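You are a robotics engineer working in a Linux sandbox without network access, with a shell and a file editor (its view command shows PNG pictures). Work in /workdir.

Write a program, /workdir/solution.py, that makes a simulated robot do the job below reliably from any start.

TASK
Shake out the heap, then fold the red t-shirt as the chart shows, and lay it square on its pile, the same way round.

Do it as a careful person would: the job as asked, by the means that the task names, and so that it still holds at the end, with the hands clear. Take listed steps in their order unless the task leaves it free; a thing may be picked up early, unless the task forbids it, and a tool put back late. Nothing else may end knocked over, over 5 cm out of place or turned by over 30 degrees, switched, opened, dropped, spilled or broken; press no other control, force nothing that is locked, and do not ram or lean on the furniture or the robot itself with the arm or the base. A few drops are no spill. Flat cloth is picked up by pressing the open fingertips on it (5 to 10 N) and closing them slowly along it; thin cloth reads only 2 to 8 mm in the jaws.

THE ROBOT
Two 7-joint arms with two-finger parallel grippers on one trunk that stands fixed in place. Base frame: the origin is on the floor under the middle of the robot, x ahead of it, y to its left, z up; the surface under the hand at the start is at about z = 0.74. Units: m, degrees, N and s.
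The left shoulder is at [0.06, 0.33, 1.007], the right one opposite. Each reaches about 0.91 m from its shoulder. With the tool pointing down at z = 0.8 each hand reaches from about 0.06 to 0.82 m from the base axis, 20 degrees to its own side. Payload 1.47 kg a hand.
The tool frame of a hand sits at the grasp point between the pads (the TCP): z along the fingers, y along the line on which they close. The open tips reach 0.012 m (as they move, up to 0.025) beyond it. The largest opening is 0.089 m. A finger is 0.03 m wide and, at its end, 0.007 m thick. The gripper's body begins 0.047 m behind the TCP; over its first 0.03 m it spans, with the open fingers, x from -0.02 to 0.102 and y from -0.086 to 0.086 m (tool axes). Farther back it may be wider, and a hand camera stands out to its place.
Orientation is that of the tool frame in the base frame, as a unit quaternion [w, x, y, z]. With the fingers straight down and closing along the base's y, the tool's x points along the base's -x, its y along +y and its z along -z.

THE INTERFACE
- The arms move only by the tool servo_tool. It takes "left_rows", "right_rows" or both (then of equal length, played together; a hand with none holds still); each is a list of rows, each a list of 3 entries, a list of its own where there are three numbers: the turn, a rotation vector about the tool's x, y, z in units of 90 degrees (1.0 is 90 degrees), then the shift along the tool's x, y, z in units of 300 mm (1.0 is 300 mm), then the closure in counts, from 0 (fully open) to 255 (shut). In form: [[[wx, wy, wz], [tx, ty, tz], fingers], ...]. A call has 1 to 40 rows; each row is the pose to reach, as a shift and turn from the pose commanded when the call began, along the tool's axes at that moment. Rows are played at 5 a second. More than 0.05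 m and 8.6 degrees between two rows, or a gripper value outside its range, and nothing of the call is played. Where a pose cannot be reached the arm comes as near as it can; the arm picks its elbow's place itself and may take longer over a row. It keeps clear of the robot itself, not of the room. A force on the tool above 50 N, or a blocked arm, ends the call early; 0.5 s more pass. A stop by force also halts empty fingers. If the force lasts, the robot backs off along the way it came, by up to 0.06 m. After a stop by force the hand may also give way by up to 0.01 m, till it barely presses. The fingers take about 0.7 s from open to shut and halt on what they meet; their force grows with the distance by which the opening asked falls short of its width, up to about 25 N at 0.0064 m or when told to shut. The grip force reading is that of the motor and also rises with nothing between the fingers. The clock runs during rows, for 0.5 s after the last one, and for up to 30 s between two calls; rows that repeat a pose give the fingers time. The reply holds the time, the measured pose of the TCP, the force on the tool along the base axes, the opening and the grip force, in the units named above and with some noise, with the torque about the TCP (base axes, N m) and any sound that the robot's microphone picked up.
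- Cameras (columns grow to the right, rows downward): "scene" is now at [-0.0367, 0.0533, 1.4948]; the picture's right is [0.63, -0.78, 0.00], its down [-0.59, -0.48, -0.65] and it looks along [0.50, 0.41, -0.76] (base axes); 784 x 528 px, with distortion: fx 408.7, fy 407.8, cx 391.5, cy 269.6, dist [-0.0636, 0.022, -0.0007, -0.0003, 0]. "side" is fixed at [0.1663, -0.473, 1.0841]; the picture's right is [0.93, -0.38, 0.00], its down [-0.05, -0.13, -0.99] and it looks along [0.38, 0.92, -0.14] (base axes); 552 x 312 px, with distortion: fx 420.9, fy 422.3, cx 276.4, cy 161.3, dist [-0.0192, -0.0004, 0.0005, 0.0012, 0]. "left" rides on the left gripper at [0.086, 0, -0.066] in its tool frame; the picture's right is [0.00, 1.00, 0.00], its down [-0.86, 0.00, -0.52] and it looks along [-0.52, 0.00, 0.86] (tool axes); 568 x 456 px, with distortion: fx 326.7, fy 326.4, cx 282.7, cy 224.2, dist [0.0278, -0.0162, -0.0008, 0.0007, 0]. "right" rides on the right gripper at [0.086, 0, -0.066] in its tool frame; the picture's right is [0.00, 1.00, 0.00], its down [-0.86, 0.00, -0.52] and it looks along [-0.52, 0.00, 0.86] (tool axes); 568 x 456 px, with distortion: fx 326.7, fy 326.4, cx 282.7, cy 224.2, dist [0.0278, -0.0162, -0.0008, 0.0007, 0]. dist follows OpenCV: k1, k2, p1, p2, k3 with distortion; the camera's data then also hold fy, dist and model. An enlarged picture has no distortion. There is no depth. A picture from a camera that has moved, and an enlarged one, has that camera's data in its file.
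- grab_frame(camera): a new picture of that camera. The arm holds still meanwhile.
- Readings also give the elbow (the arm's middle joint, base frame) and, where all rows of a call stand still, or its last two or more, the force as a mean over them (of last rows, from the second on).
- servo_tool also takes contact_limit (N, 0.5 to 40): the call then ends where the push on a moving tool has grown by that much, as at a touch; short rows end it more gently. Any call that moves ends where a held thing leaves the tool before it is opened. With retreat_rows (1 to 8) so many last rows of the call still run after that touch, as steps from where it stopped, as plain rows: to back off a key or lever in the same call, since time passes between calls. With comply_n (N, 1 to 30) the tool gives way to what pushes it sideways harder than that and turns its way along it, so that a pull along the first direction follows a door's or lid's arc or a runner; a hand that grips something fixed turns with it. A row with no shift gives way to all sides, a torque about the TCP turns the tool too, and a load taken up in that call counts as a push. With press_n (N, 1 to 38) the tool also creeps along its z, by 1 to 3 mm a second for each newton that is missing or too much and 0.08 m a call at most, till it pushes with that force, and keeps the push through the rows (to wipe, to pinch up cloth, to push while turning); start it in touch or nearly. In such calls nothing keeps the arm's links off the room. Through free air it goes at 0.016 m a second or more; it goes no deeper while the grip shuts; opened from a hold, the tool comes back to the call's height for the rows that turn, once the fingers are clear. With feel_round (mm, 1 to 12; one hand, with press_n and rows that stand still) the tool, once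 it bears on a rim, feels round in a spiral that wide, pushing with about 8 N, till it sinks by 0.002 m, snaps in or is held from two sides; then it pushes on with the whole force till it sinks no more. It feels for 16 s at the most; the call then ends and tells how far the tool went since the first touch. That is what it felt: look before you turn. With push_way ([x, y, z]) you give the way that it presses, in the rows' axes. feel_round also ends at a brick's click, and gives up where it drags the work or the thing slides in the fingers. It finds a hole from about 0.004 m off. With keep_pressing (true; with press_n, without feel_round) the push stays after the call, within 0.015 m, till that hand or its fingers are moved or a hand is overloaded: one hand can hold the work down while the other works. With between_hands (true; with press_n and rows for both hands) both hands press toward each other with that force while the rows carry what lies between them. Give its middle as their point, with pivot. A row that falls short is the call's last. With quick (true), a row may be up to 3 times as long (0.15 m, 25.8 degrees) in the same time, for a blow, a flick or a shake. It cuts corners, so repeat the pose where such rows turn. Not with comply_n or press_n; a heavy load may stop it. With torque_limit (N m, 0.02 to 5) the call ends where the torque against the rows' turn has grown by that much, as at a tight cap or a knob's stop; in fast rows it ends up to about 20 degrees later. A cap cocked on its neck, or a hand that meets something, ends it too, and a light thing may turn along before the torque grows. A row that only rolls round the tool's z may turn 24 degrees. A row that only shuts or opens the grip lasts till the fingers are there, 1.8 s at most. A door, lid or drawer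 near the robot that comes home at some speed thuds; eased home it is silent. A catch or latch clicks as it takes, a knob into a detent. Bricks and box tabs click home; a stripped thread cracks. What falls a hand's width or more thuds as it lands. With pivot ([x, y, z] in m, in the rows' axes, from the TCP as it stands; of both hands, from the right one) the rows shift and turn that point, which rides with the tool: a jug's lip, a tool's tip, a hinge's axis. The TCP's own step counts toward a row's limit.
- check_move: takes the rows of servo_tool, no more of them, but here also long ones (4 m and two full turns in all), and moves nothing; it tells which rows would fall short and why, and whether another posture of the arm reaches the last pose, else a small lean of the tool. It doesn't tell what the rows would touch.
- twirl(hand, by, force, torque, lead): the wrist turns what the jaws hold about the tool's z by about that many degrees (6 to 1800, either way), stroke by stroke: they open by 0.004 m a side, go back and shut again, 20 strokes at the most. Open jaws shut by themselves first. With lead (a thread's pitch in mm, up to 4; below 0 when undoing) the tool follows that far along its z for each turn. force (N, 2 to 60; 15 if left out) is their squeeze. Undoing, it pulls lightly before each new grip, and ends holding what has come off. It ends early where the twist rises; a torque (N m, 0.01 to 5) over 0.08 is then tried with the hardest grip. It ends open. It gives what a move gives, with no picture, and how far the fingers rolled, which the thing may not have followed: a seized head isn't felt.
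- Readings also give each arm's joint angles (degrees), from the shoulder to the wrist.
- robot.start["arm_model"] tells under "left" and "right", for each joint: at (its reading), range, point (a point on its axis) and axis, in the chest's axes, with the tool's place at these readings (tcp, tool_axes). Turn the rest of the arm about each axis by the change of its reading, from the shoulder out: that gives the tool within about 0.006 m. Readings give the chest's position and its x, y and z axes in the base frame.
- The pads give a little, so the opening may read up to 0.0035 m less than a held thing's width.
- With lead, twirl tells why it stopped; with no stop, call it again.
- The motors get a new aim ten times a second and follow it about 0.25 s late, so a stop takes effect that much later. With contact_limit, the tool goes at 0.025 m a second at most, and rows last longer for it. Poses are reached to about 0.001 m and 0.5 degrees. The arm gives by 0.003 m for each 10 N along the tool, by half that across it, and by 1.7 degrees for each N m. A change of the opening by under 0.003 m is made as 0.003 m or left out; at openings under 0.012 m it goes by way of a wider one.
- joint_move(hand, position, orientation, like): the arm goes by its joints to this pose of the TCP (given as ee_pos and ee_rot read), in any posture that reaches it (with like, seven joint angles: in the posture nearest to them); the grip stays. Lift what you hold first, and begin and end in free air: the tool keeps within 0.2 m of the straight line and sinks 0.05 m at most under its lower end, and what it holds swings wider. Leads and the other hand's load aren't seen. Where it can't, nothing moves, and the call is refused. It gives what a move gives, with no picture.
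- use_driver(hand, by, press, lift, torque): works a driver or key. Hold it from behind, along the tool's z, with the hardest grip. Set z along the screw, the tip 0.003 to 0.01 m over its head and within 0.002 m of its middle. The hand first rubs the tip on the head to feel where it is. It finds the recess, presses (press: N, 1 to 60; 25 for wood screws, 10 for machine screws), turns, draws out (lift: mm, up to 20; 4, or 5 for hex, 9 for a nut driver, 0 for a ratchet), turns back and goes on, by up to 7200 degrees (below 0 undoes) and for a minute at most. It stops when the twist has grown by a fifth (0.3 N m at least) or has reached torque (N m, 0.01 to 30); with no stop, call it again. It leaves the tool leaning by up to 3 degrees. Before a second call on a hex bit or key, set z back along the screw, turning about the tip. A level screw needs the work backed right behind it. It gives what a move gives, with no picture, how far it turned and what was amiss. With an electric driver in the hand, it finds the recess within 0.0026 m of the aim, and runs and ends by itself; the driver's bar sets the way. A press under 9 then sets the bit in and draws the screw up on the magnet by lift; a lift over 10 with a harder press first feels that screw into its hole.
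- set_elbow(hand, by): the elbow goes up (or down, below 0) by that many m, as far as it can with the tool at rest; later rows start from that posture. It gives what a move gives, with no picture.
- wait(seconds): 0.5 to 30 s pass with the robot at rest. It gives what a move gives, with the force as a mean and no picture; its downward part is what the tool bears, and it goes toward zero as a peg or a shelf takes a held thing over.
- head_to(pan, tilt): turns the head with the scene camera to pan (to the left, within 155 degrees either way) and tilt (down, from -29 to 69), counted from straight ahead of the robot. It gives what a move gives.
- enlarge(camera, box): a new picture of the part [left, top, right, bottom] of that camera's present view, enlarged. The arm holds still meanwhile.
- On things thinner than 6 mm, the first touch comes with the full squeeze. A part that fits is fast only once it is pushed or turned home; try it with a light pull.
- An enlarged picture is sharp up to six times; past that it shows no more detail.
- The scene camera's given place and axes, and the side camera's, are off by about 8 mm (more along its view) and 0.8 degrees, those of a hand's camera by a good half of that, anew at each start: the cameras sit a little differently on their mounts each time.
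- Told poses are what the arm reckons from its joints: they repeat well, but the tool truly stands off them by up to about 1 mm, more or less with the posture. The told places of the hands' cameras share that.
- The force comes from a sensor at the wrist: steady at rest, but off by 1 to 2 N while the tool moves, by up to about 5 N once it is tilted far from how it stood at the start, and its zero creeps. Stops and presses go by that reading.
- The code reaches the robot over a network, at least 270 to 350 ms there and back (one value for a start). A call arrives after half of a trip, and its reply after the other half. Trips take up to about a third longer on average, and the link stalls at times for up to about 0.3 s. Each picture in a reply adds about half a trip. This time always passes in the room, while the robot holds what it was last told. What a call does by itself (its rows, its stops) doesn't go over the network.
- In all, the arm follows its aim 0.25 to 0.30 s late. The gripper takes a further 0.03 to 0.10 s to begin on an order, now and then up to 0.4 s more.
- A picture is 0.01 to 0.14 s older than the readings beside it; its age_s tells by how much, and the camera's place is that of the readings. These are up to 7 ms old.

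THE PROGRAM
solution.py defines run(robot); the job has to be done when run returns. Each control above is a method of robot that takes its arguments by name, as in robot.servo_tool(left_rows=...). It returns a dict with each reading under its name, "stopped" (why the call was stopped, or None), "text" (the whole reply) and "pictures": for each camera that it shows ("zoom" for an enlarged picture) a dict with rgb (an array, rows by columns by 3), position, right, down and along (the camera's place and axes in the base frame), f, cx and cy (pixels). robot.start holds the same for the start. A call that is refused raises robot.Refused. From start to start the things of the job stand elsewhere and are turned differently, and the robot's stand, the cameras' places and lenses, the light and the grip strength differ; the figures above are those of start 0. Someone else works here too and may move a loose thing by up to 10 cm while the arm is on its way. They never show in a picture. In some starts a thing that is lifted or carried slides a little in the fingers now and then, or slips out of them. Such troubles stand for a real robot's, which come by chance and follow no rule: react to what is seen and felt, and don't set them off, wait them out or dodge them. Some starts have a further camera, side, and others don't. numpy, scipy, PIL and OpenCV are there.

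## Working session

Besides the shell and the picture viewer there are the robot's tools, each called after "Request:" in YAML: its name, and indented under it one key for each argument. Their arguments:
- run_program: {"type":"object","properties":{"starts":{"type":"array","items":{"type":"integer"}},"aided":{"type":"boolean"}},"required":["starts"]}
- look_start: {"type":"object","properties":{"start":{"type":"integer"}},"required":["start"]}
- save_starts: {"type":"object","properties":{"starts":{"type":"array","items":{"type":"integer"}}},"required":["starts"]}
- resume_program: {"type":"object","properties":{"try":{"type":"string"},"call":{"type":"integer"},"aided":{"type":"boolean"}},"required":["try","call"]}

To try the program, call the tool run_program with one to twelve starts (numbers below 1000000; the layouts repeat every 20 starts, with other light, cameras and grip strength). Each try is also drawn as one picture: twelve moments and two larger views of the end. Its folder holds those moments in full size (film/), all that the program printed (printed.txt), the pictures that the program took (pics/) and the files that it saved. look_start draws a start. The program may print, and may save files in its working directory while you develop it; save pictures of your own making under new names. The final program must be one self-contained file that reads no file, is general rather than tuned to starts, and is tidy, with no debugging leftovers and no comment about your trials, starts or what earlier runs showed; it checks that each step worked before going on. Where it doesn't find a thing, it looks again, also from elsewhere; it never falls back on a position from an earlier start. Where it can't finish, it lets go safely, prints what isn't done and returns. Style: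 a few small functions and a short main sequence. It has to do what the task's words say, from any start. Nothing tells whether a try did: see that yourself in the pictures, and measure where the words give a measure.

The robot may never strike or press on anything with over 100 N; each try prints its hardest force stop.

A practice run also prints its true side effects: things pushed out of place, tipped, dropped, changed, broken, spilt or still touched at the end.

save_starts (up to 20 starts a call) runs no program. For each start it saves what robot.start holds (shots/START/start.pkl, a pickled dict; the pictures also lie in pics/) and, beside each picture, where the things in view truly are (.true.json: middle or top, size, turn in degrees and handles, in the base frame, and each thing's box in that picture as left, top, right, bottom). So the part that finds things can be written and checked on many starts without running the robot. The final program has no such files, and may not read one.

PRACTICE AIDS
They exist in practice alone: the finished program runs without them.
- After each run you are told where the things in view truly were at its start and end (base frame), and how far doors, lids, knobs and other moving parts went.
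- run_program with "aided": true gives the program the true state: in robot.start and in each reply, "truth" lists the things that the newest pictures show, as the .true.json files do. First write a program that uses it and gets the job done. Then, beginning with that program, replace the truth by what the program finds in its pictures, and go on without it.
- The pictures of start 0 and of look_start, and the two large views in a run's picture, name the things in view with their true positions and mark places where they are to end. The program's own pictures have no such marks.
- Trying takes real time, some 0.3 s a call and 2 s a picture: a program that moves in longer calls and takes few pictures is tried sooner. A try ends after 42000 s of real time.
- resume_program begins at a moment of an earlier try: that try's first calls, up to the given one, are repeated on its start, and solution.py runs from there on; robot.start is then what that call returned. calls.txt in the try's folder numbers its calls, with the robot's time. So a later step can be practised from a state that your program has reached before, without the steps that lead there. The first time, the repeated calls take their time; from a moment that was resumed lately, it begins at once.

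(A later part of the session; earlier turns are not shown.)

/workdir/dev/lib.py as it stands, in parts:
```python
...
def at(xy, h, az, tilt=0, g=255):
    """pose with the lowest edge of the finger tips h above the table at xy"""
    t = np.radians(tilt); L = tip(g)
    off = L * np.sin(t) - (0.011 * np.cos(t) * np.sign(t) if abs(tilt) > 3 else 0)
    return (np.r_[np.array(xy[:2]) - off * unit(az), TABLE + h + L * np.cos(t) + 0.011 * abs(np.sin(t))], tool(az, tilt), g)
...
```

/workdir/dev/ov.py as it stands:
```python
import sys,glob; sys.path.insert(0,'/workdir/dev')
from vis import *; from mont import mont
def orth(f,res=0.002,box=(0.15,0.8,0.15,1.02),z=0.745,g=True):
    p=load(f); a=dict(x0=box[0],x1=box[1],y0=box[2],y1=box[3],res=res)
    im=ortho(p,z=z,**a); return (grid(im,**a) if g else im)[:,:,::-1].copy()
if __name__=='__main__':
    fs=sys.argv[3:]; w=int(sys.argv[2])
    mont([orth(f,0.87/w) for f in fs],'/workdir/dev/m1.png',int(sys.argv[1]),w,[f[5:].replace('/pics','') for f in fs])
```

View /workdir/dev/m1.png

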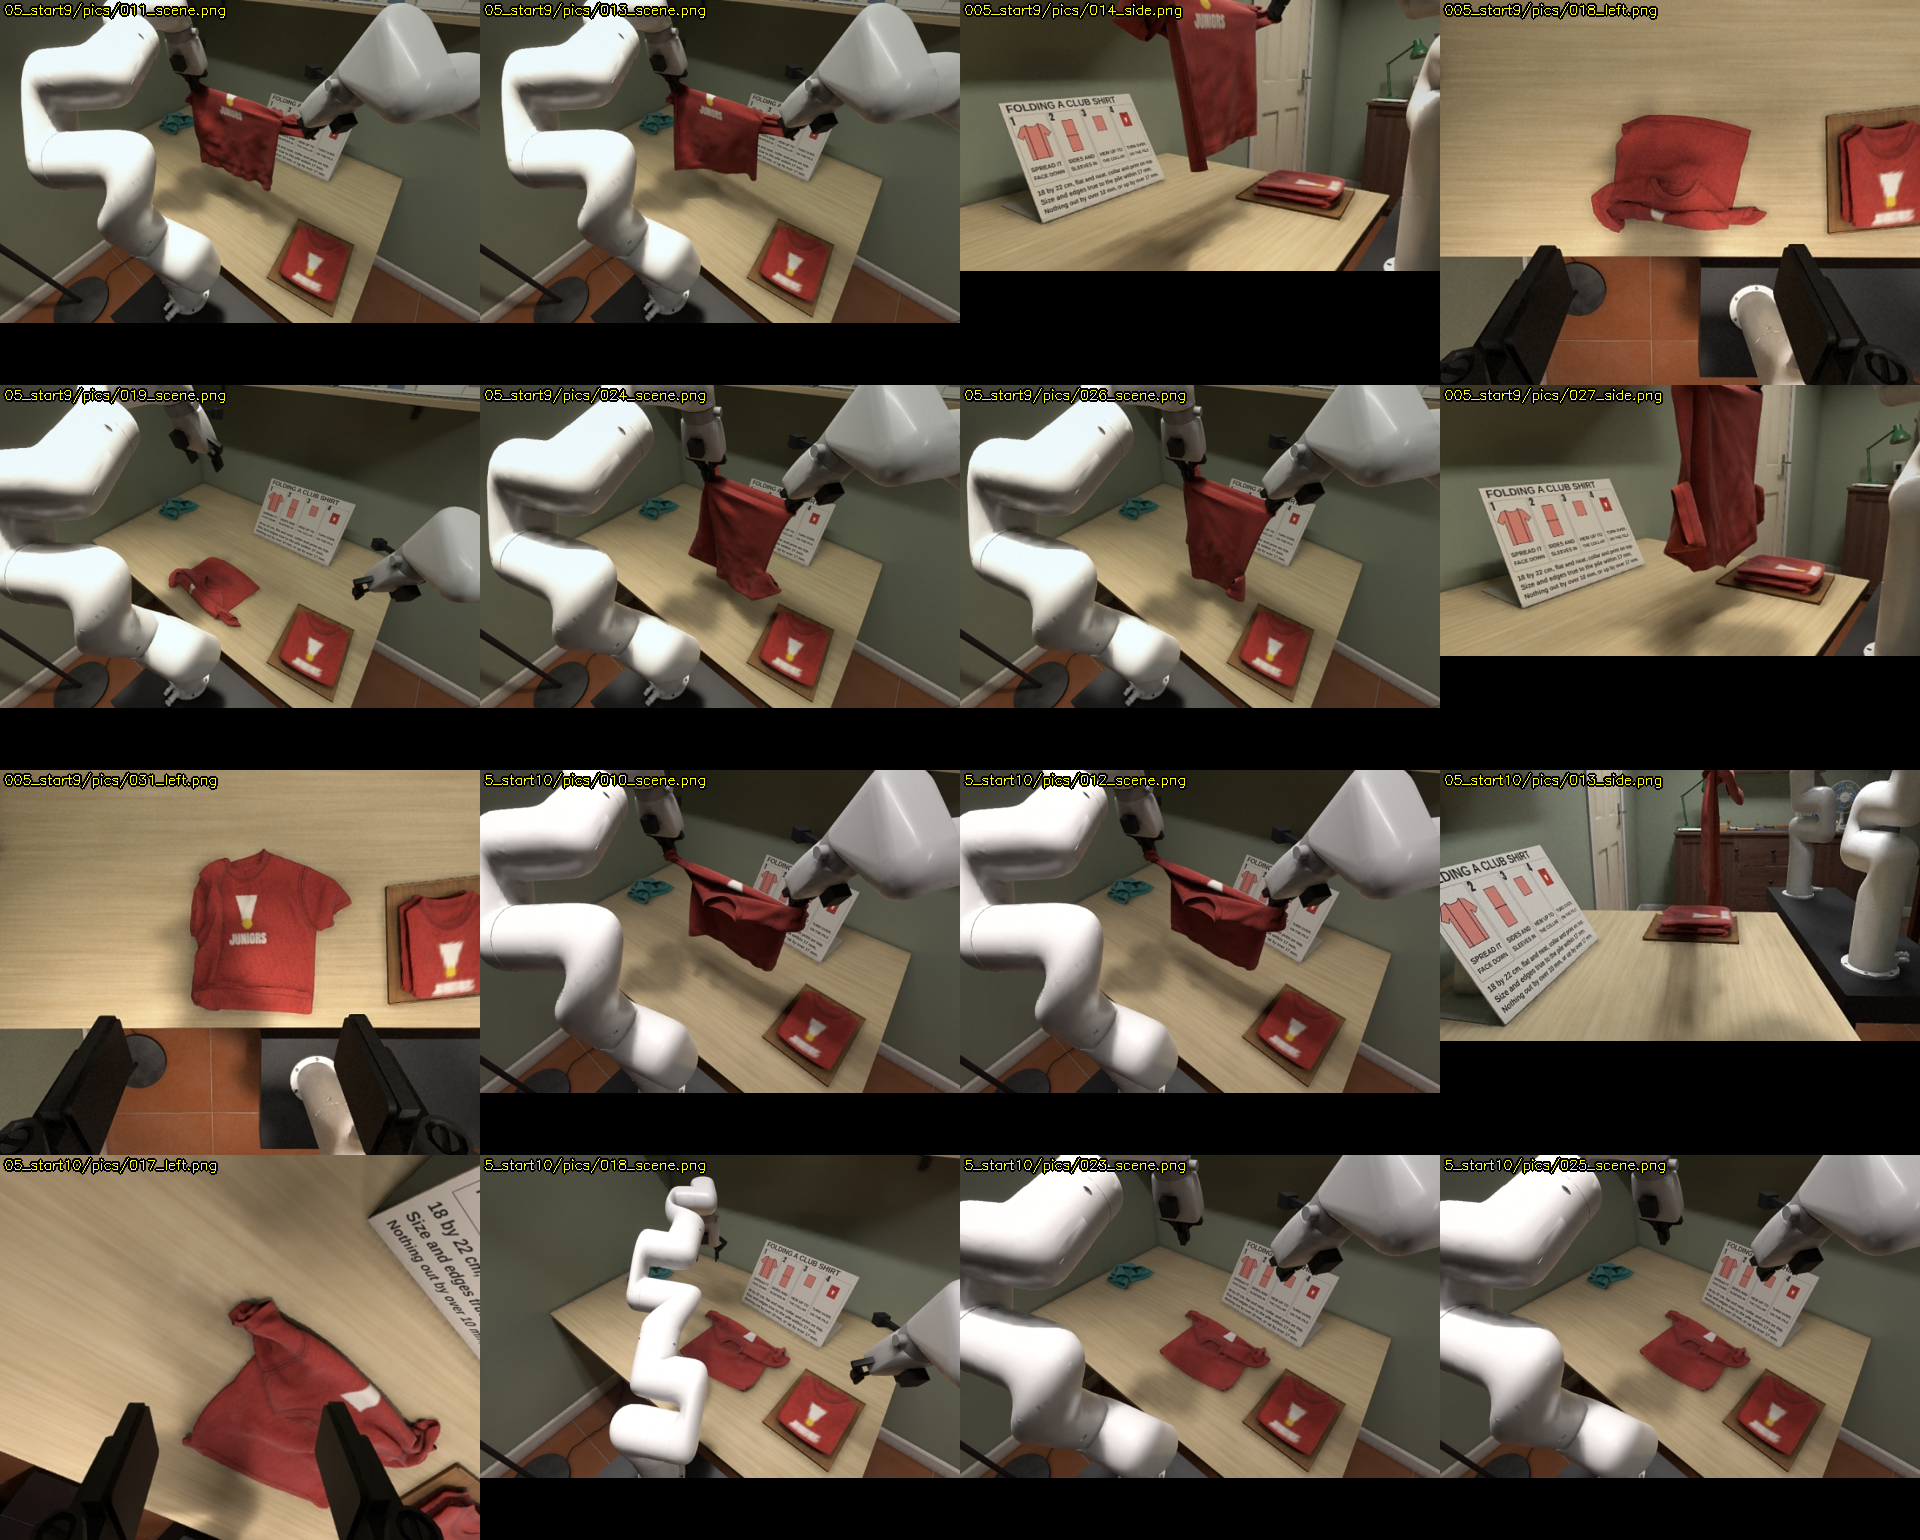

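```bash
cd /workdir; python3 dev/ov.py 4 400 $(for i in 0 1 2 3; do ls runs/005_start$i/pics/*left.png | tail -3 | head -2; done) runs/005_start{6,7}/pics/01?_left.png $(for i in 4 5; do ls runs/005_start$i/pics/*left.png | tail -1; done) 2>&1 | tail -1
python3 - <<'E'
import sys; sys.path.insert(0,'dev')
from ov import *
a=orth('runs/005_start9/pics/031_left.png',0.0008,(0.17,0.68,0.2,0.72)); b=orth('runs/005_start9/pics/018_left.png',0.0008,(0.17,0.68,0.2,0.75))
cv2.imwrite('dev/m2.png',np.hstack([a,b]))
E
grep -A1 -E "^(look|pinched)" runs/005_start9/log.txt | cut -c1-200
```

```text
pinched t 30.9 real 1212 | l p[0.3991, 0.4992, 0.7738] F[-1.2, -0.5, 14.0] o0.0041 gf27.8 q[-12, 6, -14, 148, 3, 26, -2] | r p[0.4827, 0.347, 0.7716] F[-0.2, 0.3, 2.9] o0.0033 gf7.8 q[54, 65, 6, 61, -
     truth [[0.362, 0.419, 0.742], [0.438, 0.423, 0.741], [0.482, 0.345, 0.742], [0.387, 0.527, 0.741]] neck [0.527, 0.418, 0.745] open 0.22 top 0.806 {}
--
look t 47.2 real 1841 | l p[0.4004, 0.5197, 1.2701] F[0.7, -0.4, -0.1] o0.0884 gf0.0 q[-13, -24, -16, 95, 4, 88, -27] | r p[0.4498, -0.0002, 1.0505] F[-0.1, 0.0, -0.2] o0.0888 gf0.0 q[39, -5, 1, 114, 
     truth [[0.48, 0.625, 0.75], [0.488, 0.358, 0.746], [0.291, 0.327, 0.741], [0.314, 0.684, 0.741]] neck [0.369, 0.524, 0.746] open 0.5 top 0.781 {}
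--
pinched t 54.8 real 1980 | l p[0.4645, 0.6132, 0.7686] F[-0.1, -1.8, 6.3] o0.0078 gf20.0 q[-21, 24, -14, 123, 10, 34, -7] | r p[0.4718, 0.3709, 0.7705] F[-0.4, 1.4, 3.0] o0.0044 gf20.8 q[57, 67, 4, 61
     truth [[0.484, 0.628, 0.751], [0.473, 0.371, 0.747], [0.294, 0.314, 0.741], [0.327, 0.687, 0.741]] neck [0.379, 0.518, 0.746] open 0.48 top 0.783 {}
--
look t 71.0 real 2300 | l p[0.3998, 0.5199, 1.2708] F[1.1, -0.1, -0.3] o0.0888 gf0.0 q[-13, -24, -16, 95, 4, 88, -28] | r p[0.4496, -0.0002, 1.0504] F[0.4, 0.0, -0.1] o0.0884 gf0.0 q[43, -6, -3, 114, 
     truth [[0.28, 0.603, 0.771], [0.276, 0.349, 0.747], [0.495, 0.278, 0.741], [0.422, 0.611, 0.741]] neck [0.578, 0.515, 0.743] open 0.66 top 0.784 {}
```

View /workdir/dev/m1.png

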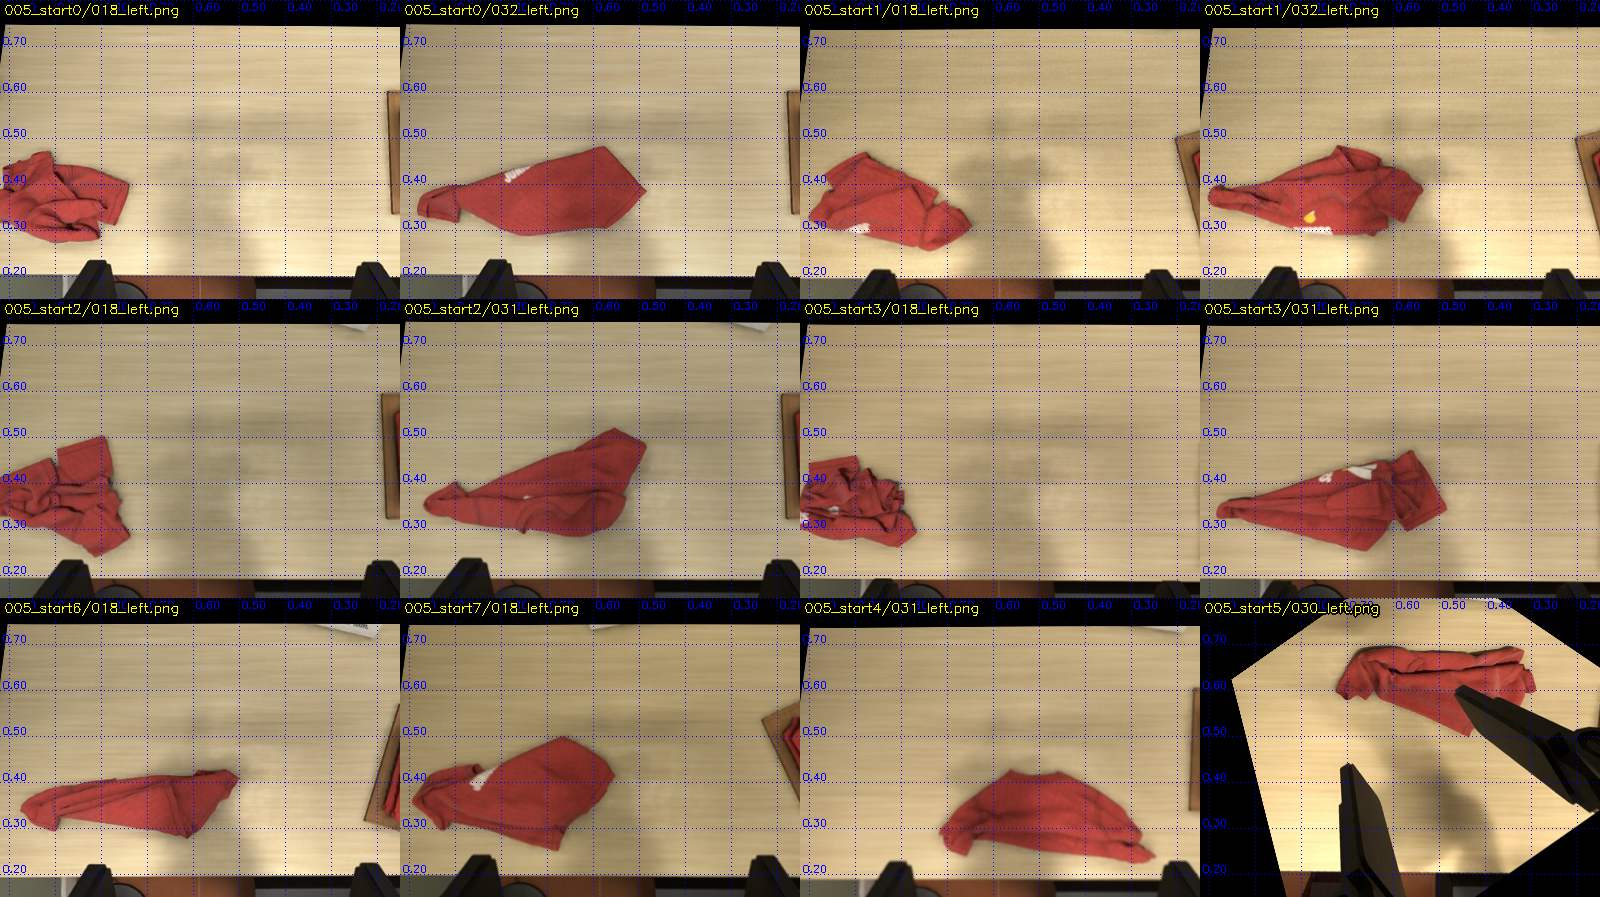

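View /workdir/dev/m2.png

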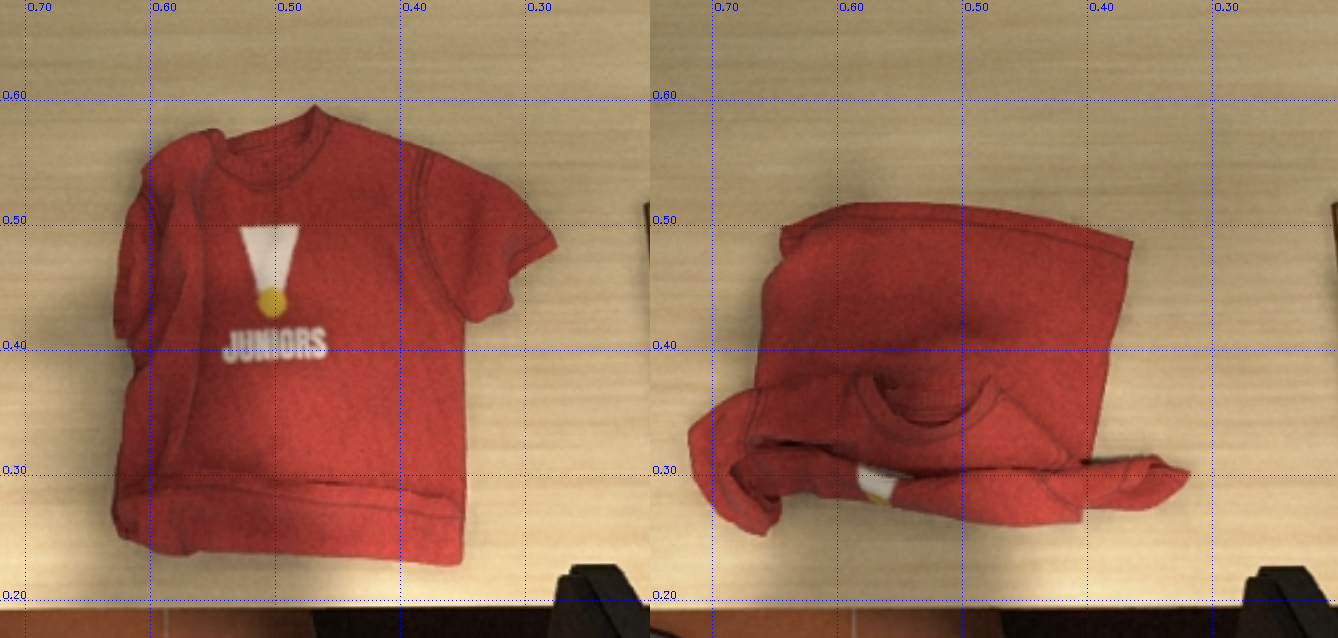

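```bash
cd /workdir; cat > dev/jit.py <<'E'
"""Tiny Python-subset -> x86-64 (EVEX) compiler. Types: int, and 4-lane float (scalars are broadcast)."""
import ast, mmap, ctypes, struct, collections, numpy as np
IR=[0,1,2,6,8,9,10]; RDI=7; R11=11
class C:
    def __init__(s,src):
        f=ast.parse(src).body[0]; s.b=bytearray(); s.slot={}; s.ty={}; s.off=0; s.init=[]; s.lab=[]; s.fix=[]; s.loops=[]; s.reg={}
        s.args=[(a.arg,a.annotation.id) for a in f.args.args]
        for n,t in s.args: s.ty[n]={'float':'v','int':'i'}.get(t,t); s.al(n)
        s.cnt=collections.Counter(n.id for n in ast.walk(f) if isinstance(n,ast.Name))
        s.block(f.body)
        hot=[n for n,_ in s.cnt.most_common() if s.ty.get(n)=='v' and n not in dict(s.args)][:23]
        s.reg={n:9+i for i,n in enumerate(hot)}; s.b=bytearray(); s.lab=[]; s.fix=[]
        s.block(f.body); s.b+=b'\xc5\xf8\x77\xc3'
        for p,l in s.fix: s.b[p:p+4]=struct.pack('<i',s.lab[l]-p-4)
        s.mem=mmap.mmap(-1,len(s.b)+64,prot=7); s.mem.write(bytes(s.b))
        s.fn=ctypes.CFUNCTYPE(ctypes.c_int64,ctypes.c_void_p)(ctypes.addressof(ctypes.c_char.from_buffer(s.mem)))
        raw=np.zeros(s.off+128,np.uint8); o=(-raw.ctypes.data)%64; s.fr=raw[o:o+s.off+16]; s.fi=s.fr.view(np.int64); s.ff=s.fr.view(np.float32); s.ptr=s.fr.ctypes.data
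        for o,v in s.init: s.fr[o:o+16]=np.frombuffer(v,np.uint8)
    def bind(s,*a):
        assert len(a)==len(s.args); s.keep=a
        for (n,t),v in zip(s.args,a):
            o=s.slot[n]
            if t=='int': s.fi[o//8]=v
            elif t=='float': s.ff[o//4:o//4+4]=v
            else:
                assert v.flags.c_contiguous and v.dtype==(np.int32 if t=='I' else np.float32),n
                s.fi[o//8]=v.ctypes.data
    def run(s): return s.fn(s.ptr)
    def __call__(s,*a): s.bind(*a); return s.fn(s.ptr)
    def al(s,n):
        if n not in s.slot: s.slot[n]=s.off; s.off+=16
        return ('m',RDI,None,0,s.slot[n])
    def const(s,v):
        k=('c',v)
        if k not in s.slot: s.al(k); s.init.append((s.slot[k],v if isinstance(v,bytes) else struct.pack('<4f',*[v]*4)))
        return s.al(k)
    def modrm(s,r,m):
        if isinstance(m,int): return bytes([0xc0|(r&7)<<3|m&7])
        _,b,x,sc,d=m
        if x is None: return bytes([0x80|(r&7)<<3|b&7])+struct.pack('<i',d)
        return bytes([0x84|(r&7)<<3,sc<<6|(x&7)<<3|b&7])+struct.pack('<i',d)
    def gi(s,op,r,m,w=1):
        B,X=(m>>3,0) if isinstance(m,int) else (m[1]>>3,(m[2] or 0)>>3)
        s.b+=bytes([0x40|w<<3|(r>>3)<<2|X<<1|B])+bytes(op)+s.modrm(r,m)
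    def ev(s,op,r,v,m,mm=1,pp=0,w=0,imm=None):
        B,X=((m>>3)&1,m>>4) if isinstance(m,int) else (m[1]>>3,(m[2] or 0)>>3)
        s.b+=bytes([0x62,((r>>3&1)<<7|X<<6|B<<5|(r>>4)<<4)^0xf0|mm,w<<7|((v&15)^15)<<3|4|pp,((v>>4)^1)<<3,op])+s.modrm(r,m)
        if imm is not None: s.b.append(imm)
    def perm(s,r,m,imm): s.ev(0x04,r,0,m,3,1,imm=imm)
    def new(s): s.lab.append(None); return len(s.lab)-1
    def put(s,l): s.lab[l]=len(s.b)
    def jmp(s,l,cc=None):
        s.b+=b'\xe9' if cc is None else bytes([0x0f,0x80|cc]); s.fix.append((len(s.b),l)); s.b+=b'\0'*4
    def t(s,e):
        if isinstance(e,ast.Constant): return 'i' if isinstance(e.value,int) else 'v'
        if isinstance(e,ast.Name): return s.ty[e.id]
        if isinstance(e,ast.Subscript): return 'i' if s.ty[e.value.id]=='I' else 'v'
        if isinstance(e,ast.BinOp):
            a,b=s.t(e.left),s.t(e.right); assert a==b,ast.unparse(e); return a
        if isinstance(e,ast.UnaryOp): return s.t(e.operand)
        return 'i' if e.func.id=='toint' else 'v'
    def addr(s,e,k):
        s.ie(e.slice,k); t=s.ty[e.value.id]; s.gi([0x8b],R11,s.al(e.value.id))
        if t=='V': s.gi([0xc1],4,IR[k]); s.b.append(4)
        return ('m',R11,IR[k],0 if t=='V' else 2,0)
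    def ie(s,e,k,d=7):
        r=IR[k]; assert s.t(e)=='i',ast.unparse(e)
        if isinstance(e,ast.Constant): s.gi([0xc7],0,r); s.b+=struct.pack('<i',e.value)
        elif isinstance(e,ast.Name): s.gi([0x8b],r,s.al(e.id))
        elif isinstance(e,ast.Subscript): s.gi([0x63],r,s.addr(e,k))
        elif isinstance(e,ast.UnaryOp): s.ie(e.operand,k); s.gi([0xf7],3,r)
        elif isinstance(e,ast.BinOp):
            s.ie(e.left,k); s.ie(e.right,k+1)
            s.gi({ast.Add:[3],ast.Sub:[0x2b],ast.Mult:[0x0f,0xaf],ast.BitAnd:[0x23],ast.BitXor:[0x33]}[type(e.op)],r,IR[k+1])
        else: x=s.vr(e.args[0],0,k); s.ev(0x08,0,0,x,3,1,imm=9); s.ev(0x2c,r,0,0,1,2,1)
    def vo(s,e,d,k=0):
        """value as register or frame operand"""
        assert s.t(e)=='v',ast.unparse(e); assert d<8
        if isinstance(e,ast.Constant): return s.const(e.value)
        if isinstance(e,ast.Name): return s.reg[e.id] if e.id in s.reg else s.al(e.id)
        if isinstance(e,ast.Subscript):
            m=s.addr(e,k)
            s.ev(0x10,d,0,m) if s.ty[e.value.id]=='V' else s.ev(0x18,d,0,m,2,1)
        elif isinstance(e,ast.UnaryOp): s.ev(0x57,d,s.vr(e.operand,d,k),s.const(-0.0 if 0 else b'\0\0\0\x80'*4))
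        elif isinstance(e,ast.BinOp):
            a=s.vr(e.left,d,k); b=s.vo(e.right,d+1,k); s.ev({ast.Add:0x58,ast.Sub:0x5c,ast.Mult:0x59,ast.Div:0x5e}[type(e.op)],d,a,b)
        else:
            f=e.func.id
            if f=='tofloat': s.ie(e.args[0],k); s.ev(0x2a,d,d,IR[k],1,2,1); s.perm(d,d,0); return d
            a=s.vr(e.args[0],d,k)
            if f in('X','Y','Z','W'): s.perm(d,a,0x55*'XYZW'.index(f))
            elif f=='sqrt': s.ev(0x51,d,0,a)
            elif f=='fabs': s.ev(0x54,d,a,s.const(b'\xff\xff\xff\x7f'*4))
            elif f in('fmin','fmax'): s.ev(0x5d if f=='fmin' else 0x5f,d,a,s.vo(e.args[1],d+1,k))
            elif f=='dot':
                s.ev(0x59,d,a,s.vo(e.args[1],d+1,k)); s.perm(8,d,0xb1); s.ev(0x58,d,d,8); s.perm(8,d,0x4e); s.ev(0x58,d,d,8)
            elif f=='cross':
                b=s.vr(e.args[1],d+1,k); s.perm(8,b,0xc9); s.ev(0x59,8,8,a); s.perm(d,a,0xc9); s.ev(0x59,d,d,b); s.ev(0x5c,d,8,d); s.perm(d,d,0xc9)
            elif f=='vec':
                s.ev(0x21,d,a,s.vr(e.args[1],d+1,k),3,1,imm=0x18); s.ev(0x21,d,d,s.vr(e.args[2],d+1,k),3,1,imm=0x28)
                if len(e.args)>3: s.ev(0x21,d,d,s.vr(e.args[3],d+1,k),3,1,imm=0x30)
            else: raise Exception(f)
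        return d
    def vr(s,e,d,k=0):
        o=s.vo(e,d,k)
        if isinstance(o,int): return o
        s.ev(0x10,d,0,o); return d
    def cond(s,e,l,want):
        """jump to l when e == want"""
        if isinstance(e,ast.BoolOp):
            if isinstance(e.op,ast.Or)==want:
                for v in e.values: s.cond(v,l,want)
            else:
                o=s.new()
                for v in e.values[:-1]: s.cond(v,o,not want)
                s.cond(e.values[-1],l,want); s.put(o)
            return
        op=type(e.ops[0]); b=e.comparators[0]
        if s.t(e.left)=='i':
            s.ie(e.left,0); s.ie(b,1); s.gi([0x3b],0,1); cc={ast.Lt:12,ast.GtE:13,ast.LtE:14,ast.Gt:15,ast.Eq:4,ast.NotEq:5}[op]
        else:
            x=s.vr(e.left,0); s.ev(0x2e,x,0,s.vo(b,1)); cc={ast.Lt:2,ast.GtE:3,ast.LtE:6,ast.Gt:7,ast.Eq:4,ast.NotEq:5}[op]
        s.jmp(l,cc if want else cc^1)
    def assign(s,t,v):
        ty=s.t(v)
        if isinstance(t,ast.Name):
            assert s.ty.setdefault(t.id,ty)==ty,t.id
            if ty=='i': s.ie(v,0); s.gi([0x89],0,s.al(t.id))
            elif t.id in s.reg: s.ev(0x10,s.reg[t.id],0,s.vo(v,0))
            else: s.ev(0x11,s.vr(v,0),0,s.al(t.id))
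        elif ty=='i': assert s.ty[t.value.id]=='I'; s.ie(v,0); s.gi([0x89],0,s.addr(t,1),0)
        else: r=s.vr(v,0); s.ev(0x11,r,0,s.addr(t,0),1,0 if s.ty[t.value.id]=='V' else 2)
    def block(s,body):
        for n in body:
            if isinstance(n,ast.Assign): s.assign(n.targets[0],n.value)
            elif isinstance(n,ast.AugAssign): s.assign(n.target,ast.BinOp(n.target,n.op,n.value))
            elif isinstance(n,ast.If):
                a,b=s.new(),s.new(); s.cond(n.test,a,False); s.block(n.body)
                if n.orelse: s.jmp(b)
                s.put(a); s.block(n.orelse); s.put(b)
            elif isinstance(n,(ast.For,ast.While)):
                top,nx,end=s.new(),s.new(),s.new(); s.loops.append((nx,end))
                if isinstance(n,ast.For):
                    r=n.iter.args; hi=ast.Name('_hi%d'%n.lineno); s.assign(hi,r[-1]); s.assign(n.target,r[0] if len(r)>1 else ast.Constant(0))
                    s.put(top); s.cond(ast.Compare(n.target,[ast.Lt()],[hi]),end,False); s.block(n.body); s.put(nx); s.gi([0xff],0,s.al(n.target.id))
                else: s.put(top); s.cond(n.test,end,False); s.block(n.body); s.put(nx)
                s.jmp(top); s.put(end); s.loops.pop()
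            elif isinstance(n,ast.Continue): s.jmp(s.loops[-1][0])
            elif isinstance(n,ast.Break): s.jmp(s.loops[-1][1])
            elif isinstance(n,ast.Return): s.ie(n.value,0); s.b+=b'\xc5\xf8\x77\xc3'
            else: raise Exception(ast.dump(n))
if __name__=='__main__':
    k=C('''def f(a:V,b:V,o:V,g:F,ii:I,n:int,s:float):
    c=0
    for i in range(n):
        p=cross(a[i],b[ii[i]])*s+vec(dot(a[i],b[i]),g[i],-fabs(Z(a[i])))
        if X(p)>0.5 and i!=2 or i==0: c+=toint(X(p)*10.0)
        o[i]=p; g[i]=sqrt(tofloat(i))
    return c''')
    a,b=np.random.rand(2,5,4).astype('f'); a[:,3]=b[:,3]=0; o=np.zeros((5,4),'f'); g=np.ones(5,'f'); ii=np.arange(5,dtype='i')[::-1].copy()
    print(k(a,b,o,g,ii,5,2.0),g); e=np.cross(a[:,:3],b[ii,:3])*2+np.c_[(a*b).sum(1),np.ones(5),-a[:,2]]; print(abs(o[:,:3]-e).max(),o[:,3],e[:,0])
E
python3 dev/jit.py
cat > dev/cloth.py <<'E'
"""Stand-in cloth model for development (XPBD, two sewn panels)."""
import numpy as np, cv2
from scipy.spatial import Delaunay, cKDTree
from jit import C
f32=lambda a:np.ascontiguousarray(a,np.float32); i32=lambda a:np.ascontiguousarray(a,np.int32)
v4=lambda a:f32(np.concatenate([a,np.zeros(np.shape(a)[:-1]+(1,))],-1))
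HALF=np.array([(0.047,0),(0.125,-0.035),(0.228,-0.105),(0.176,-0.188),(0.15,-0.168),(0.15,-0.425)])
def mesh(h=0.0125):
    def seg(a,b): n=max(1,round(np.linalg.norm(b-a)/h)); return [a+(b-a)*k/n for k in range(n)]
    P=[];T=[];side=[];key={}
    for sd,depth in ((0,0.04),(1,0.014)):
        n=5 if sd==0 else 4
        pts=[np.array([0.047*np.sin(t),-depth*np.cos(t)]) for t in np.linspace(0,np.pi/2,n+1)[:-1]] if sd==0 else [np.array([0.047*u,-depth*(1-u*u)]) for u in np.linspace(0,1,n+1)[:-1]]
        sewn=[False]*n
        for i,sw in enumerate([1,1,0,1,1]):
            q=seg(HALF[i],HALF[i+1]); pts+=q; sewn+=[True]+[bool(sw)]*(len(q)-1)
        q=seg(HALF[-1],np.array([0,HALF[-1,1]]))+[np.array([0,HALF[-1,1]])]; pts+=q; sewn+=[True]+[False]*(len(q)-1)
        pts=np.array(pts); B=np.r_[pts,pts[-2:0:-1]*[-1,1]]; sewn=sewn+sewn[-2:0:-1]; poly=f32(B*1000)
        G=np.array([((i+0.5*(j%2))*h,HALF[-1,1]+(j+0.0)*h*0.866) for i in range(-25,25) for j in range(1,45)])
        G=G[[cv2.pointPolygonTest(poly,(float(x*1000),float(y*1000)),True)>h*550 for x,y in G]]
        A=np.r_[B,G]
        for it in range(6):
            t=Delaunay(A).simplices; t=t[[cv2.pointPolygonTest(poly,tuple(map(float,A[k].mean(0)*1000)),True)>0.5 for k in t]]
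            if it<5:
                S=np.zeros_like(A); c=np.zeros(len(A))
                for a in range(3): np.add.at(S,t[:,a],A[t].sum(1)-A[t[:,a]]); np.add.at(c,t[:,a],2)
                A[len(B):]=(S/np.maximum(c,1)[:,None])[len(B):]
        ids=[]
        for i,p in enumerate(A):
            k=tuple(np.round(p,5)) if i<len(B) and sewn[i] else (sd,i)
            if k not in key: key[k]=len(P); P.append([p[0],p[1],0 if i<len(B) and sewn[i] else 1-2*sd])
            ids.append(key[k])
        t=np.array(ids)[t]; T+=list(t if sd==0 else t[:,::-1]); side+=[sd]*len(t)
    return np.array(P),np.array(T),np.array(side)
PT='''
        a=x[j0]; ab=x[j1]-a; ac=x[j2]-a; ap=p-a
        d1=dot(ab,ap); d2=dot(ac,ap); e1=dot(ab,ab); e2=dot(ab,ac); e3=dot(ac,ac)
        den=1.0/(e1*e3-e2*e2+1e-14); u=(e3*d1-e2*d2)*den; v=(e1*d2-e2*d1)*den
        if v<0.0: u=fmin(fmax(d1/e1,0.0),1.0); v=0.0
        elif u<0.0: v=fmin(fmax(d2/e3,0.0),1.0); u=0.0
        elif u+v>1.0: v=fmin(fmax((d2-d1+e1-e2)/(e1+e3-2.0*e2),0.0),1.0); u=1.0-v
        s=ap-ab*u-ac*v; dd=dot(s,s)
'''
EE='''
        a=x[i0]; ab=x[j0]-a; p=x[j1]; ac=x[j2]-p; ap=a-p
        e1=dot(ab,ab); e2=dot(ab,ac); e3=dot(ac,ac); d1=dot(ab,ap); d2=dot(ac,ap)
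        u=fmin(fmax((e2*d2-d1*e3)/(e1*e3-e2*e2+1e-13),0.0),1.0); v=fmin(fmax((e2*u+d2)/e3,0.0),1.0); u=fmin(fmax((e2*v-d1)/e1,0.0),1.0)
        s=ap+ab*u-ac*v; dd=dot(s,s)
'''
ind=lambda t,n:t.replace('\n','\n'+'    '*n)
BROAD=C(f'''def broad(x:V,uv:V,n:int,T:I,nt:int,E:I,ne:int,BE:I,nb:int,head:I,nxt:I,cand:I,cnt:I,R:float,cap:int):
    m=0
    for mode in range(2):
        for c in range(65536): head[c]=-1
        np=n
        if mode==1: np=nb
        for i in range(np):
            if mode==0: p=x[i]*62.5
            else: p=(x[BE[2*i]]+x[BE[2*i+1]])*31.25
            c=(toint(X(p))&63)+(toint(Y(p))&31)*64+(toint(Z(p))&31)*2048
            nxt[i]=head[c]; head[c]=i
        nq=nt
        if mode==1: nq=ne
        for t in range(nq):
            if mode==0: j0=T[3*t]; j1=T[3*t+1]; j2=T[3*t+2]; RR=R
            else: j1=E[2*t]; j2=E[2*t+1]; j0=j1; RR=R+0.006
            lo=fmin(fmin(x[j0],x[j1]),x[j2])-RR; hi=fmax(fmax(x[j0],x[j1]),x[j2])+RR
            cen=(uv[j0]+uv[j1]+uv[j2])*0.3333
            for cz in range(toint(Z(lo)*62.5),toint(Z(hi)*62.5)+1):
              for cy in range(toint(Y(lo)*62.5),toint(Y(hi)*62.5)+1):
                for cx in range(toint(X(lo)*62.5),toint(X(hi)*62.5)+1):
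                    k=head[(cx&63)+(cy&31)*64+(cz&31)*2048]
                    while k>=0:
                        i0=k; k=nxt[k]
                        if mode==0:
                            p=x[i0]; s=fmax(fmax(lo-p,p-hi),0.0)
                            if dot(s,s)>0.0: continue
                            s=uv[i0]-cen
                            if dot(s,s)<0.00036 or i0==j0 or i0==j1 or i0==j2: continue{ind(PT,5)}
                        else:
                            j0=BE[2*i0+1]; i0=BE[2*i0]; s=(uv[i0]+uv[j0])*0.5-cen
                            if dot(s,s)<0.0005: continue{ind(EE,5)}
                        if dd<R*R and m<cap:
                            cand[4*m]=i0; cand[4*m+1]=j0; cand[4*m+2]=j1; cand[4*m+3]=j2; m+=1
        cnt[mode]=m
    return m''')
FINE=C(f'''def fine(x:V,w:F,cand:I,cnt:I,ci:I,cw:V,cn:V,cs:F,R:float):
    m=0; npt=cnt[0]
    for k in range(cnt[1]):
        i0=cand[4*k]; j0=cand[4*k+1]; j1=cand[4*k+2]; j2=cand[4*k+3]
        if k<npt:
            p=x[i0]{ind(PT,1)}
            if dd>R*R: continue
            q=vec(1.0,u+v-1.0,-u,-v)
        else:{ind(EE,1)}
            if dd>R*R: continue
            q=vec(1.0-u,u,v-1.0,-v)
        den=dot(q*q,vec(w[i0],w[j0],w[j1],w[j2]))
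        if den<0.02 or dd<1e-12: continue
        ci[4*m]=i0; ci[4*m+1]=j0; ci[4*m+2]=j1; ci[4*m+3]=j2; cw[2*m]=q; cw[2*m+1]=q*vec(w[i0],w[j0],w[j1],w[j2])/fmax(den,0.3); cn[m]=s/sqrt(dd); m+=1
    cnt[2]=m
    return m''')
STEP=C('''def step(x:V,xp:V,vv:V,w:F,kv:V,n:int,E:I,L:F,ne:int,Bi:I,Bk:V,nb:int,ci:I,cw:V,cn:V,cnt:I,S:I,ns:int,box:V,nbox:int,par:F,ex:V,nsub:int):
    dt=par[0]; h=par[1]; mu=par[2]; mut=par[3]; damp=par[4]; ks=par[5]; kc=par[6]; ez=vec(0.0,0.0,1.0); g=ez*dt*9.81; tz=par[7]
    for sub in range(nsub):
        for i in range(n):
            p=x[i]; xp[i]=p
            if w[i]>0.0: x[i]=p+(vv[i]*damp-g+ex[i]*dt)*dt
            else: x[i]=p+kv[i]*dt
        for k in range(nb):
            i0=Bi[4*k]; i1=Bi[4*k+1]; i2=Bi[4*k+2]; i3=Bi[4*k+3]; q=Bk[2*k]; r=Bk[2*k+1]
            a=x[i0]; b=x[i1]; c=x[i2]; d=x[i3]
            s=(b-a)*Y(q)+(c-a)*Z(q)+(d-a)*W(q)
            x[i0]=a-s*(X(r)*w[i0]); x[i1]=b-s*(Y(r)*w[i1]); x[i2]=c-s*(Z(r)*w[i2]); x[i3]=d-s*(W(r)*w[i3])
        for k in range(ne):
            i0=E[2*k]; i1=E[2*k+1]; a=x[i0]; b=x[i1]; s=b-a; l=sqrt(dot(s,s)+1e-14); e=l-L[k]
            s=s*((fmax(e,0.0)*ks+fmin(e,0.0)*kc)/l)
            x[i0]=a+s*w[i0]; x[i1]=b-s*w[i1]
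        for k in range(cnt[2]):
            i0=ci[4*k]; i1=ci[4*k+1]; i2=ci[4*k+2]; i3=ci[4*k+3]; q=cw[2*k]; nn=cn[k]
            a=x[i0]; b=x[i1]; c=x[i2]; d=x[i3]
            e=h-dot((b-a)*Y(q)+(c-a)*Z(q)+(d-a)*W(q),nn)
            if e<=0.0: continue
            s=(a-xp[i0])*X(q)+(b-xp[i1])*Y(q)+(c-xp[i2])*Z(q)+(d-xp[i3])*W(q); l=dot(s,nn); s=s-nn*l
            e=fmin(e,fmax(-l,0.0)+0.00003)
            s=nn*e-s*fmin(1.0,mu*e/sqrt(dot(s,s)+1e-20)); r=cw[2*k+1]
            x[i0]=a+s*X(r); x[i1]=b+s*Y(r); x[i2]=c+s*Z(r); x[i3]=d+s*W(r)
        for j in range(nbox):
            box[7*j]=box[7*j]+box[7*j+5]*dt
            o=box[7*j]; ax=box[7*j+1]; ay=box[7*j+2]; az=box[7*j+3]; hs=box[7*j+4]; bm=X(box[7*j+6]); rad=Y(box[7*j+6])
            for k in range(cnt[4+j]):
                i0=S[2*(j*ns+k)]; i1=S[2*(j*ns+k)+1]; p=(x[i0]+x[i1])*0.5-o
                q=vec(dot(p,ax),dot(p,ay),dot(p,az)); r=q-fmin(fmax(q,-hs),hs); l=dot(r,r)
                if l>rad*rad: continue
                if l>1e-12: l=sqrt(l); r=r/l; e=rad-l
                else:
                    d=hs-fabs(q); r=q/(fabs(q)+1e-12)
                    if X(d)<Y(d) and X(d)<Z(d): r=r*vec(1.0,0.0,0.0); e=X(d)+rad
                    elif Y(d)<Z(d): r=r*vec(0.0,1.0,0.0); e=Y(d)+rad
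                    else: r=r*ez; e=Z(d)+rad
                nn=ax*X(r)+ay*Y(r)+az*Z(r)
                s=(x[i0]+x[i1]-xp[i0]-xp[i1])*0.5-box[7*j+5]*dt; l=dot(s,nn); s=s-nn*l; e=fmin(e,fmax(-l,0.0)+0.00003)
                s=nn*e-s*fmin(1.0,bm*e/sqrt(dot(s,s)+1e-20))
                a=x[i0]+s*w[i0]; b=x[i1]+s*w[i1]; x[i0]=a; x[i1]=b
        for i in range(n):
            p=x[i]; e=tz-Z(p)
            if e>0.0 and w[i]>0.0:
                s=p-xp[i]; s=s-ez*Z(s); p=p+ez*e-s*fmin(1.0,mut*e/sqrt(dot(s,s)+1e-20)); x[i]=p
            vv[i]=(p-xp[i])/dt
    return 0''')
AIR=C('''def air(x:V,vv:V,ex:V,n:int,T:I,nt:int,E:I,ne:int,w:F,cd:float,visc:float):
    for i in range(n): ex[i]=0.0
    for t in range(nt):
        i0=T[3*t]; i1=T[3*t+1]; i2=T[3*t+2]; nn=cross(x[i1]-x[i0],x[i2]-x[i0]); nn=nn/sqrt(dot(nn,nn)+1e-20)
        vn=dot(vv[i0]+vv[i1]+vv[i2],nn)*0.3333; s=nn*(vn*fabs(vn)*cd); ex[i0]=ex[i0]-s; ex[i1]=ex[i1]-s; ex[i2]=ex[i2]-s
    for k in range(ne):
        i0=E[2*k]; i1=E[2*k+1]; s=(vv[i1]-vv[i0])*visc; vv[i0]=vv[i0]+s*w[i0]; vv[i1]=vv[i1]-s*w[i1]
    return 0''')
NEAR=C('''def near(x:V,E:I,ne:int,S:I,ns:int,box:V,nbox:int,cnt:I,R:float):
    for j in range(nbox):
        m=0; o=box[7*j]; ax=box[7*j+1]; ay=box[7*j+2]; az=box[7*j+3]; hs=box[7*j+4]; n2=ne
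        if Z(box[7*j+6])>0.0: n2=toint(Z(box[7*j+6]))
        for k in range(n2):
            p=(x[E[2*k]]+x[E[2*k+1]])*0.5-o; q=vec(dot(p,ax),dot(p,ay),dot(p,az)); r=q-fmin(fmax(q,-hs),hs)
            if dot(r,r)<R*R and m<ns: S[2*(j*ns+m)]=E[2*k]; S[2*(j*ns+m)+1]=E[2*k+1]; m+=1
        cnt[4+j]=m
    return 0''')
RAST=C('''def rast(p:V,at:V,T:I,nt:int,zb:F,out:V,w:int,h:int):
    for t in range(nt):
        a=p[T[3*t]]; b=p[T[3*t+1]]; c=p[T[3*t+2]]; lo=fmin(fmin(a,b),c); hi=fmax(fmax(a,b),c)
        if Z(lo)<=0.0: continue
        ab=b-a; ac=c-a; den=X(ab)*Y(ac)-Y(ab)*X(ac)
        if fabs(den)<1e-6: continue
        for y in range(toint(fmax(Y(lo)+1.0,0.0)),toint(fmin(Y(hi)+1.0,tofloat(h)))):
            for x in range(toint(fmax(X(lo)+1.0,0.0)),toint(fmin(X(hi)+1.0,tofloat(w)))):
                dx=tofloat(x)-X(a); dy=tofloat(y)-Y(a); u=(dx*Y(ac)-dy*X(ac))/den; v=(X(ab)*dy-Y(ab)*dx)/den
                if u<-0.001 or v<-0.001 or u+v>1.001: continue
                z=Z(a+ab*u+ac*v)
                if z>zb[y*w+x]: zb[y*w+x]=z; out[y*w+x]=(at[3*t]*((1.0-u-v)*Z(a))+at[3*t+1]*(u*Z(b))+at[3*t+2]*(v*Z(c)))/z
    return 0''')
ORG=np.array([0.45,0.4,0.74])
class Cloth:
    def __init__(s,bend=0.016,mu=0.6,mut=0.5,seam=0.0,h=0.002,dt=0.000625,damp=1.2,kc=0.1,sp=0.0125):
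        s.P,s.T,s.side=mesh(sp); P,T=s.P,s.T; n=s.n=len(P); s.dt=dt; s.h=h; rng=np.random.default_rng(0)
        ed={}
        for ti,t in enumerate(T):
            for a in range(3): ed.setdefault((min(t[a],t[a-1]),max(t[a],t[a-1])),[]).append((t[a-2],s.side[ti]))
        keys=list(ed); keys=[keys[i] for i in rng.permutation(len(keys))]
        s.E=i32(keys); s.L=f32(np.linalg.norm(P[s.E[:,0],:2]-P[s.E[:,1],:2],axis=1))
        s.BE=i32([k for k in keys if len(ed[k])==1 or ed[k][0][1]!=ed[k][1][1]])
        Bi=[];Bk=[]; A=np.abs(np.cross(P[T[:,1]]*[1,1,0]-P[T[:,0]]*[1,1,0],P[T[:,2]]*[1,1,0]-P[T[:,0]]*[1,1,0])[:,2]).sum()/2; am=A/n
        for k in keys:
            if len(ed[k])!=2: continue
            ids=[k[0],k[1],ed[k][0][0],ed[k][1][0]]; a,b,c,d=P[ids,:2]; e=b-a; l=np.linalg.norm(e); e=e/l
            cr=lambda p:abs(e[0]*(p-a)[1]-e[1]*(p-a)[0]); h1,h2=cr(c),cr(d); t1,t2=(c-a)@e/l,(d-a)@e/l
            st=seam if ed[k][0][1]!=ed[k][1][1] else 1
            if st==0: continue
            q=np.array([-(1-t1)/h1-(1-t2)/h2,-t1/h1-t2/h2,1/h1,1/h2]); kk=st*9.81*bend**3*2*l/(h1+h2)/am*dt*dt
            Bi.append(ids); Bk+=[q,q*kk/(1+kk*q@q)]
        s.Bi=i32(Bi); s.Bk=f32(Bk); s.Ti=i32(T); s.uv=v4(P*[1,1,0.013]); s.SE=i32(np.r_[np.c_[np.arange(n),np.arange(n)],s.E])
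        s.x=v4(P*[1,1,h*0.55]+[0,0.2,0.003]); s.xp=s.x.copy(); s.v=np.zeros((n,4),'f'); s.kv=s.v.copy(); s.ex=s.v.copy(); s.w=np.ones(n,'f')
        s.cap=150000; s.head=np.zeros(65536,'i'); s.nxt=np.zeros(n,'i'); s.cand=np.zeros((s.cap,4),'i'); s.cnt=np.zeros(32,'i'); s.ci=s.cand.copy(); s.cw=np.zeros((2*s.cap,4),'f'); s.cn=np.zeros((s.cap,4),'f')
        s.ns=2500; s.S=np.zeros((10*s.ns,2),'i'); s.box=np.zeros((70,4),'f'); s.nbox=0; s.par=f32([dt,h,mu,mut,1-damp*dt,0.5,kc*0.5,0.001]); s.x0=None; s.age=0
    @property
    def X(s): return s.x[:,:3]+ORG
    def set(s,X): s.x[:,:3]=X-ORG; s.v[:]=0; s.x0=None
    def boxes(s,bs):
        s.nbox=len(bs)
        for j,(o,R,hs,v,mu,coarse) in enumerate(bs):
            s.box[7*j,:3]=o-ORG; s.box[7*j+1:7*j+4,:3]=R.T; s.box[7*j+4,:3]=hs; s.box[7*j+5,:3]=v; s.box[7*j+6,:3]=(mu,0.0015,s.n if coarse else 0)
    def advance(s,blocks=4,sub=4):
        NEAR(s.x,s.SE,len(s.SE),s.S,s.ns,s.box,s.nbox,s.cnt,0.012)
        AIR(s.x,s.v,s.ex,s.n,s.Ti,len(s.Ti),s.E,len(s.E),s.w,0.3,0.06)
        for _ in range(blocks):
            if s.x0 is not None:
                d=s.x-s.x0; m=d.mean(0); d=d-m; s.age+=1
            if s.x0 is None or np.einsum('ij,ij->i',d,d).max()>0.0045**2 or s.age>40:
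                BROAD(s.x,s.uv,s.n,s.Ti,len(s.Ti),s.E,len(s.E),s.BE,len(s.BE),s.head,s.nxt,s.cand,s.cnt,0.0065,s.cap); s.x0=s.x.copy(); s.age=0
            FINE(s.x,s.w,s.cand,s.cnt,s.ci,s.cw,s.cn,s.L,s.h+0.0012)
            STEP(s.x,s.xp,s.v,s.w,s.kv,s.n,s.E,s.L,len(s.E),s.Bi,s.Bk,len(s.Bi),s.ci,s.cw,s.cn,s.cnt,s.S,s.ns,s.box,s.nbox,s.par,s.ex,sub)
    def vid(s,u,v): return int(np.argmin(np.linalg.norm(s.P[:,:2]-[u,v],axis=1)))
if __name__=='__main__':
    import time
    c=Cloth(); print(c.n,len(c.T),len(c.E),len(c.BE)); t=time.time()
    for i in range(100): c.advance()
    print(time.time()-t,c.cnt[:3],c.X[:,2].min(),c.X[:,2].max(),np.abs(c.v).max())
    k=np.linalg.norm(c.P[:,:2]-HALF[2],axis=1)<0.025; c.w[k]=0; c.kv[k,2]=0.25; t=time.time()
    for i in range(400):
        if i==250: c.kv[:]=0
        c.advance()
    print(time.time()-t,c.cnt[:3],c.X[:,2].min(),c.X[:,2].max(),np.abs(c.v).max())
E
cd dev; python3 cloth.py
```

```text
27 [0.        1.        1.4142135 1.7320508 2.       ]
4.470348358154297e-08 [0. 0. 0. 0. 0.] [0.38244388 1.15170029 0.42339045 0.88765115 0.51661548]
1959 3824 5785 180
0.5572981834411621 [10792 11386 11247] 0.7410000000474974 0.7434770651254803 6.277114e-05
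2.8371293544769287 [10759 11335  4496] 0.8778420293331146 1.367992331981659 0.07061958
```

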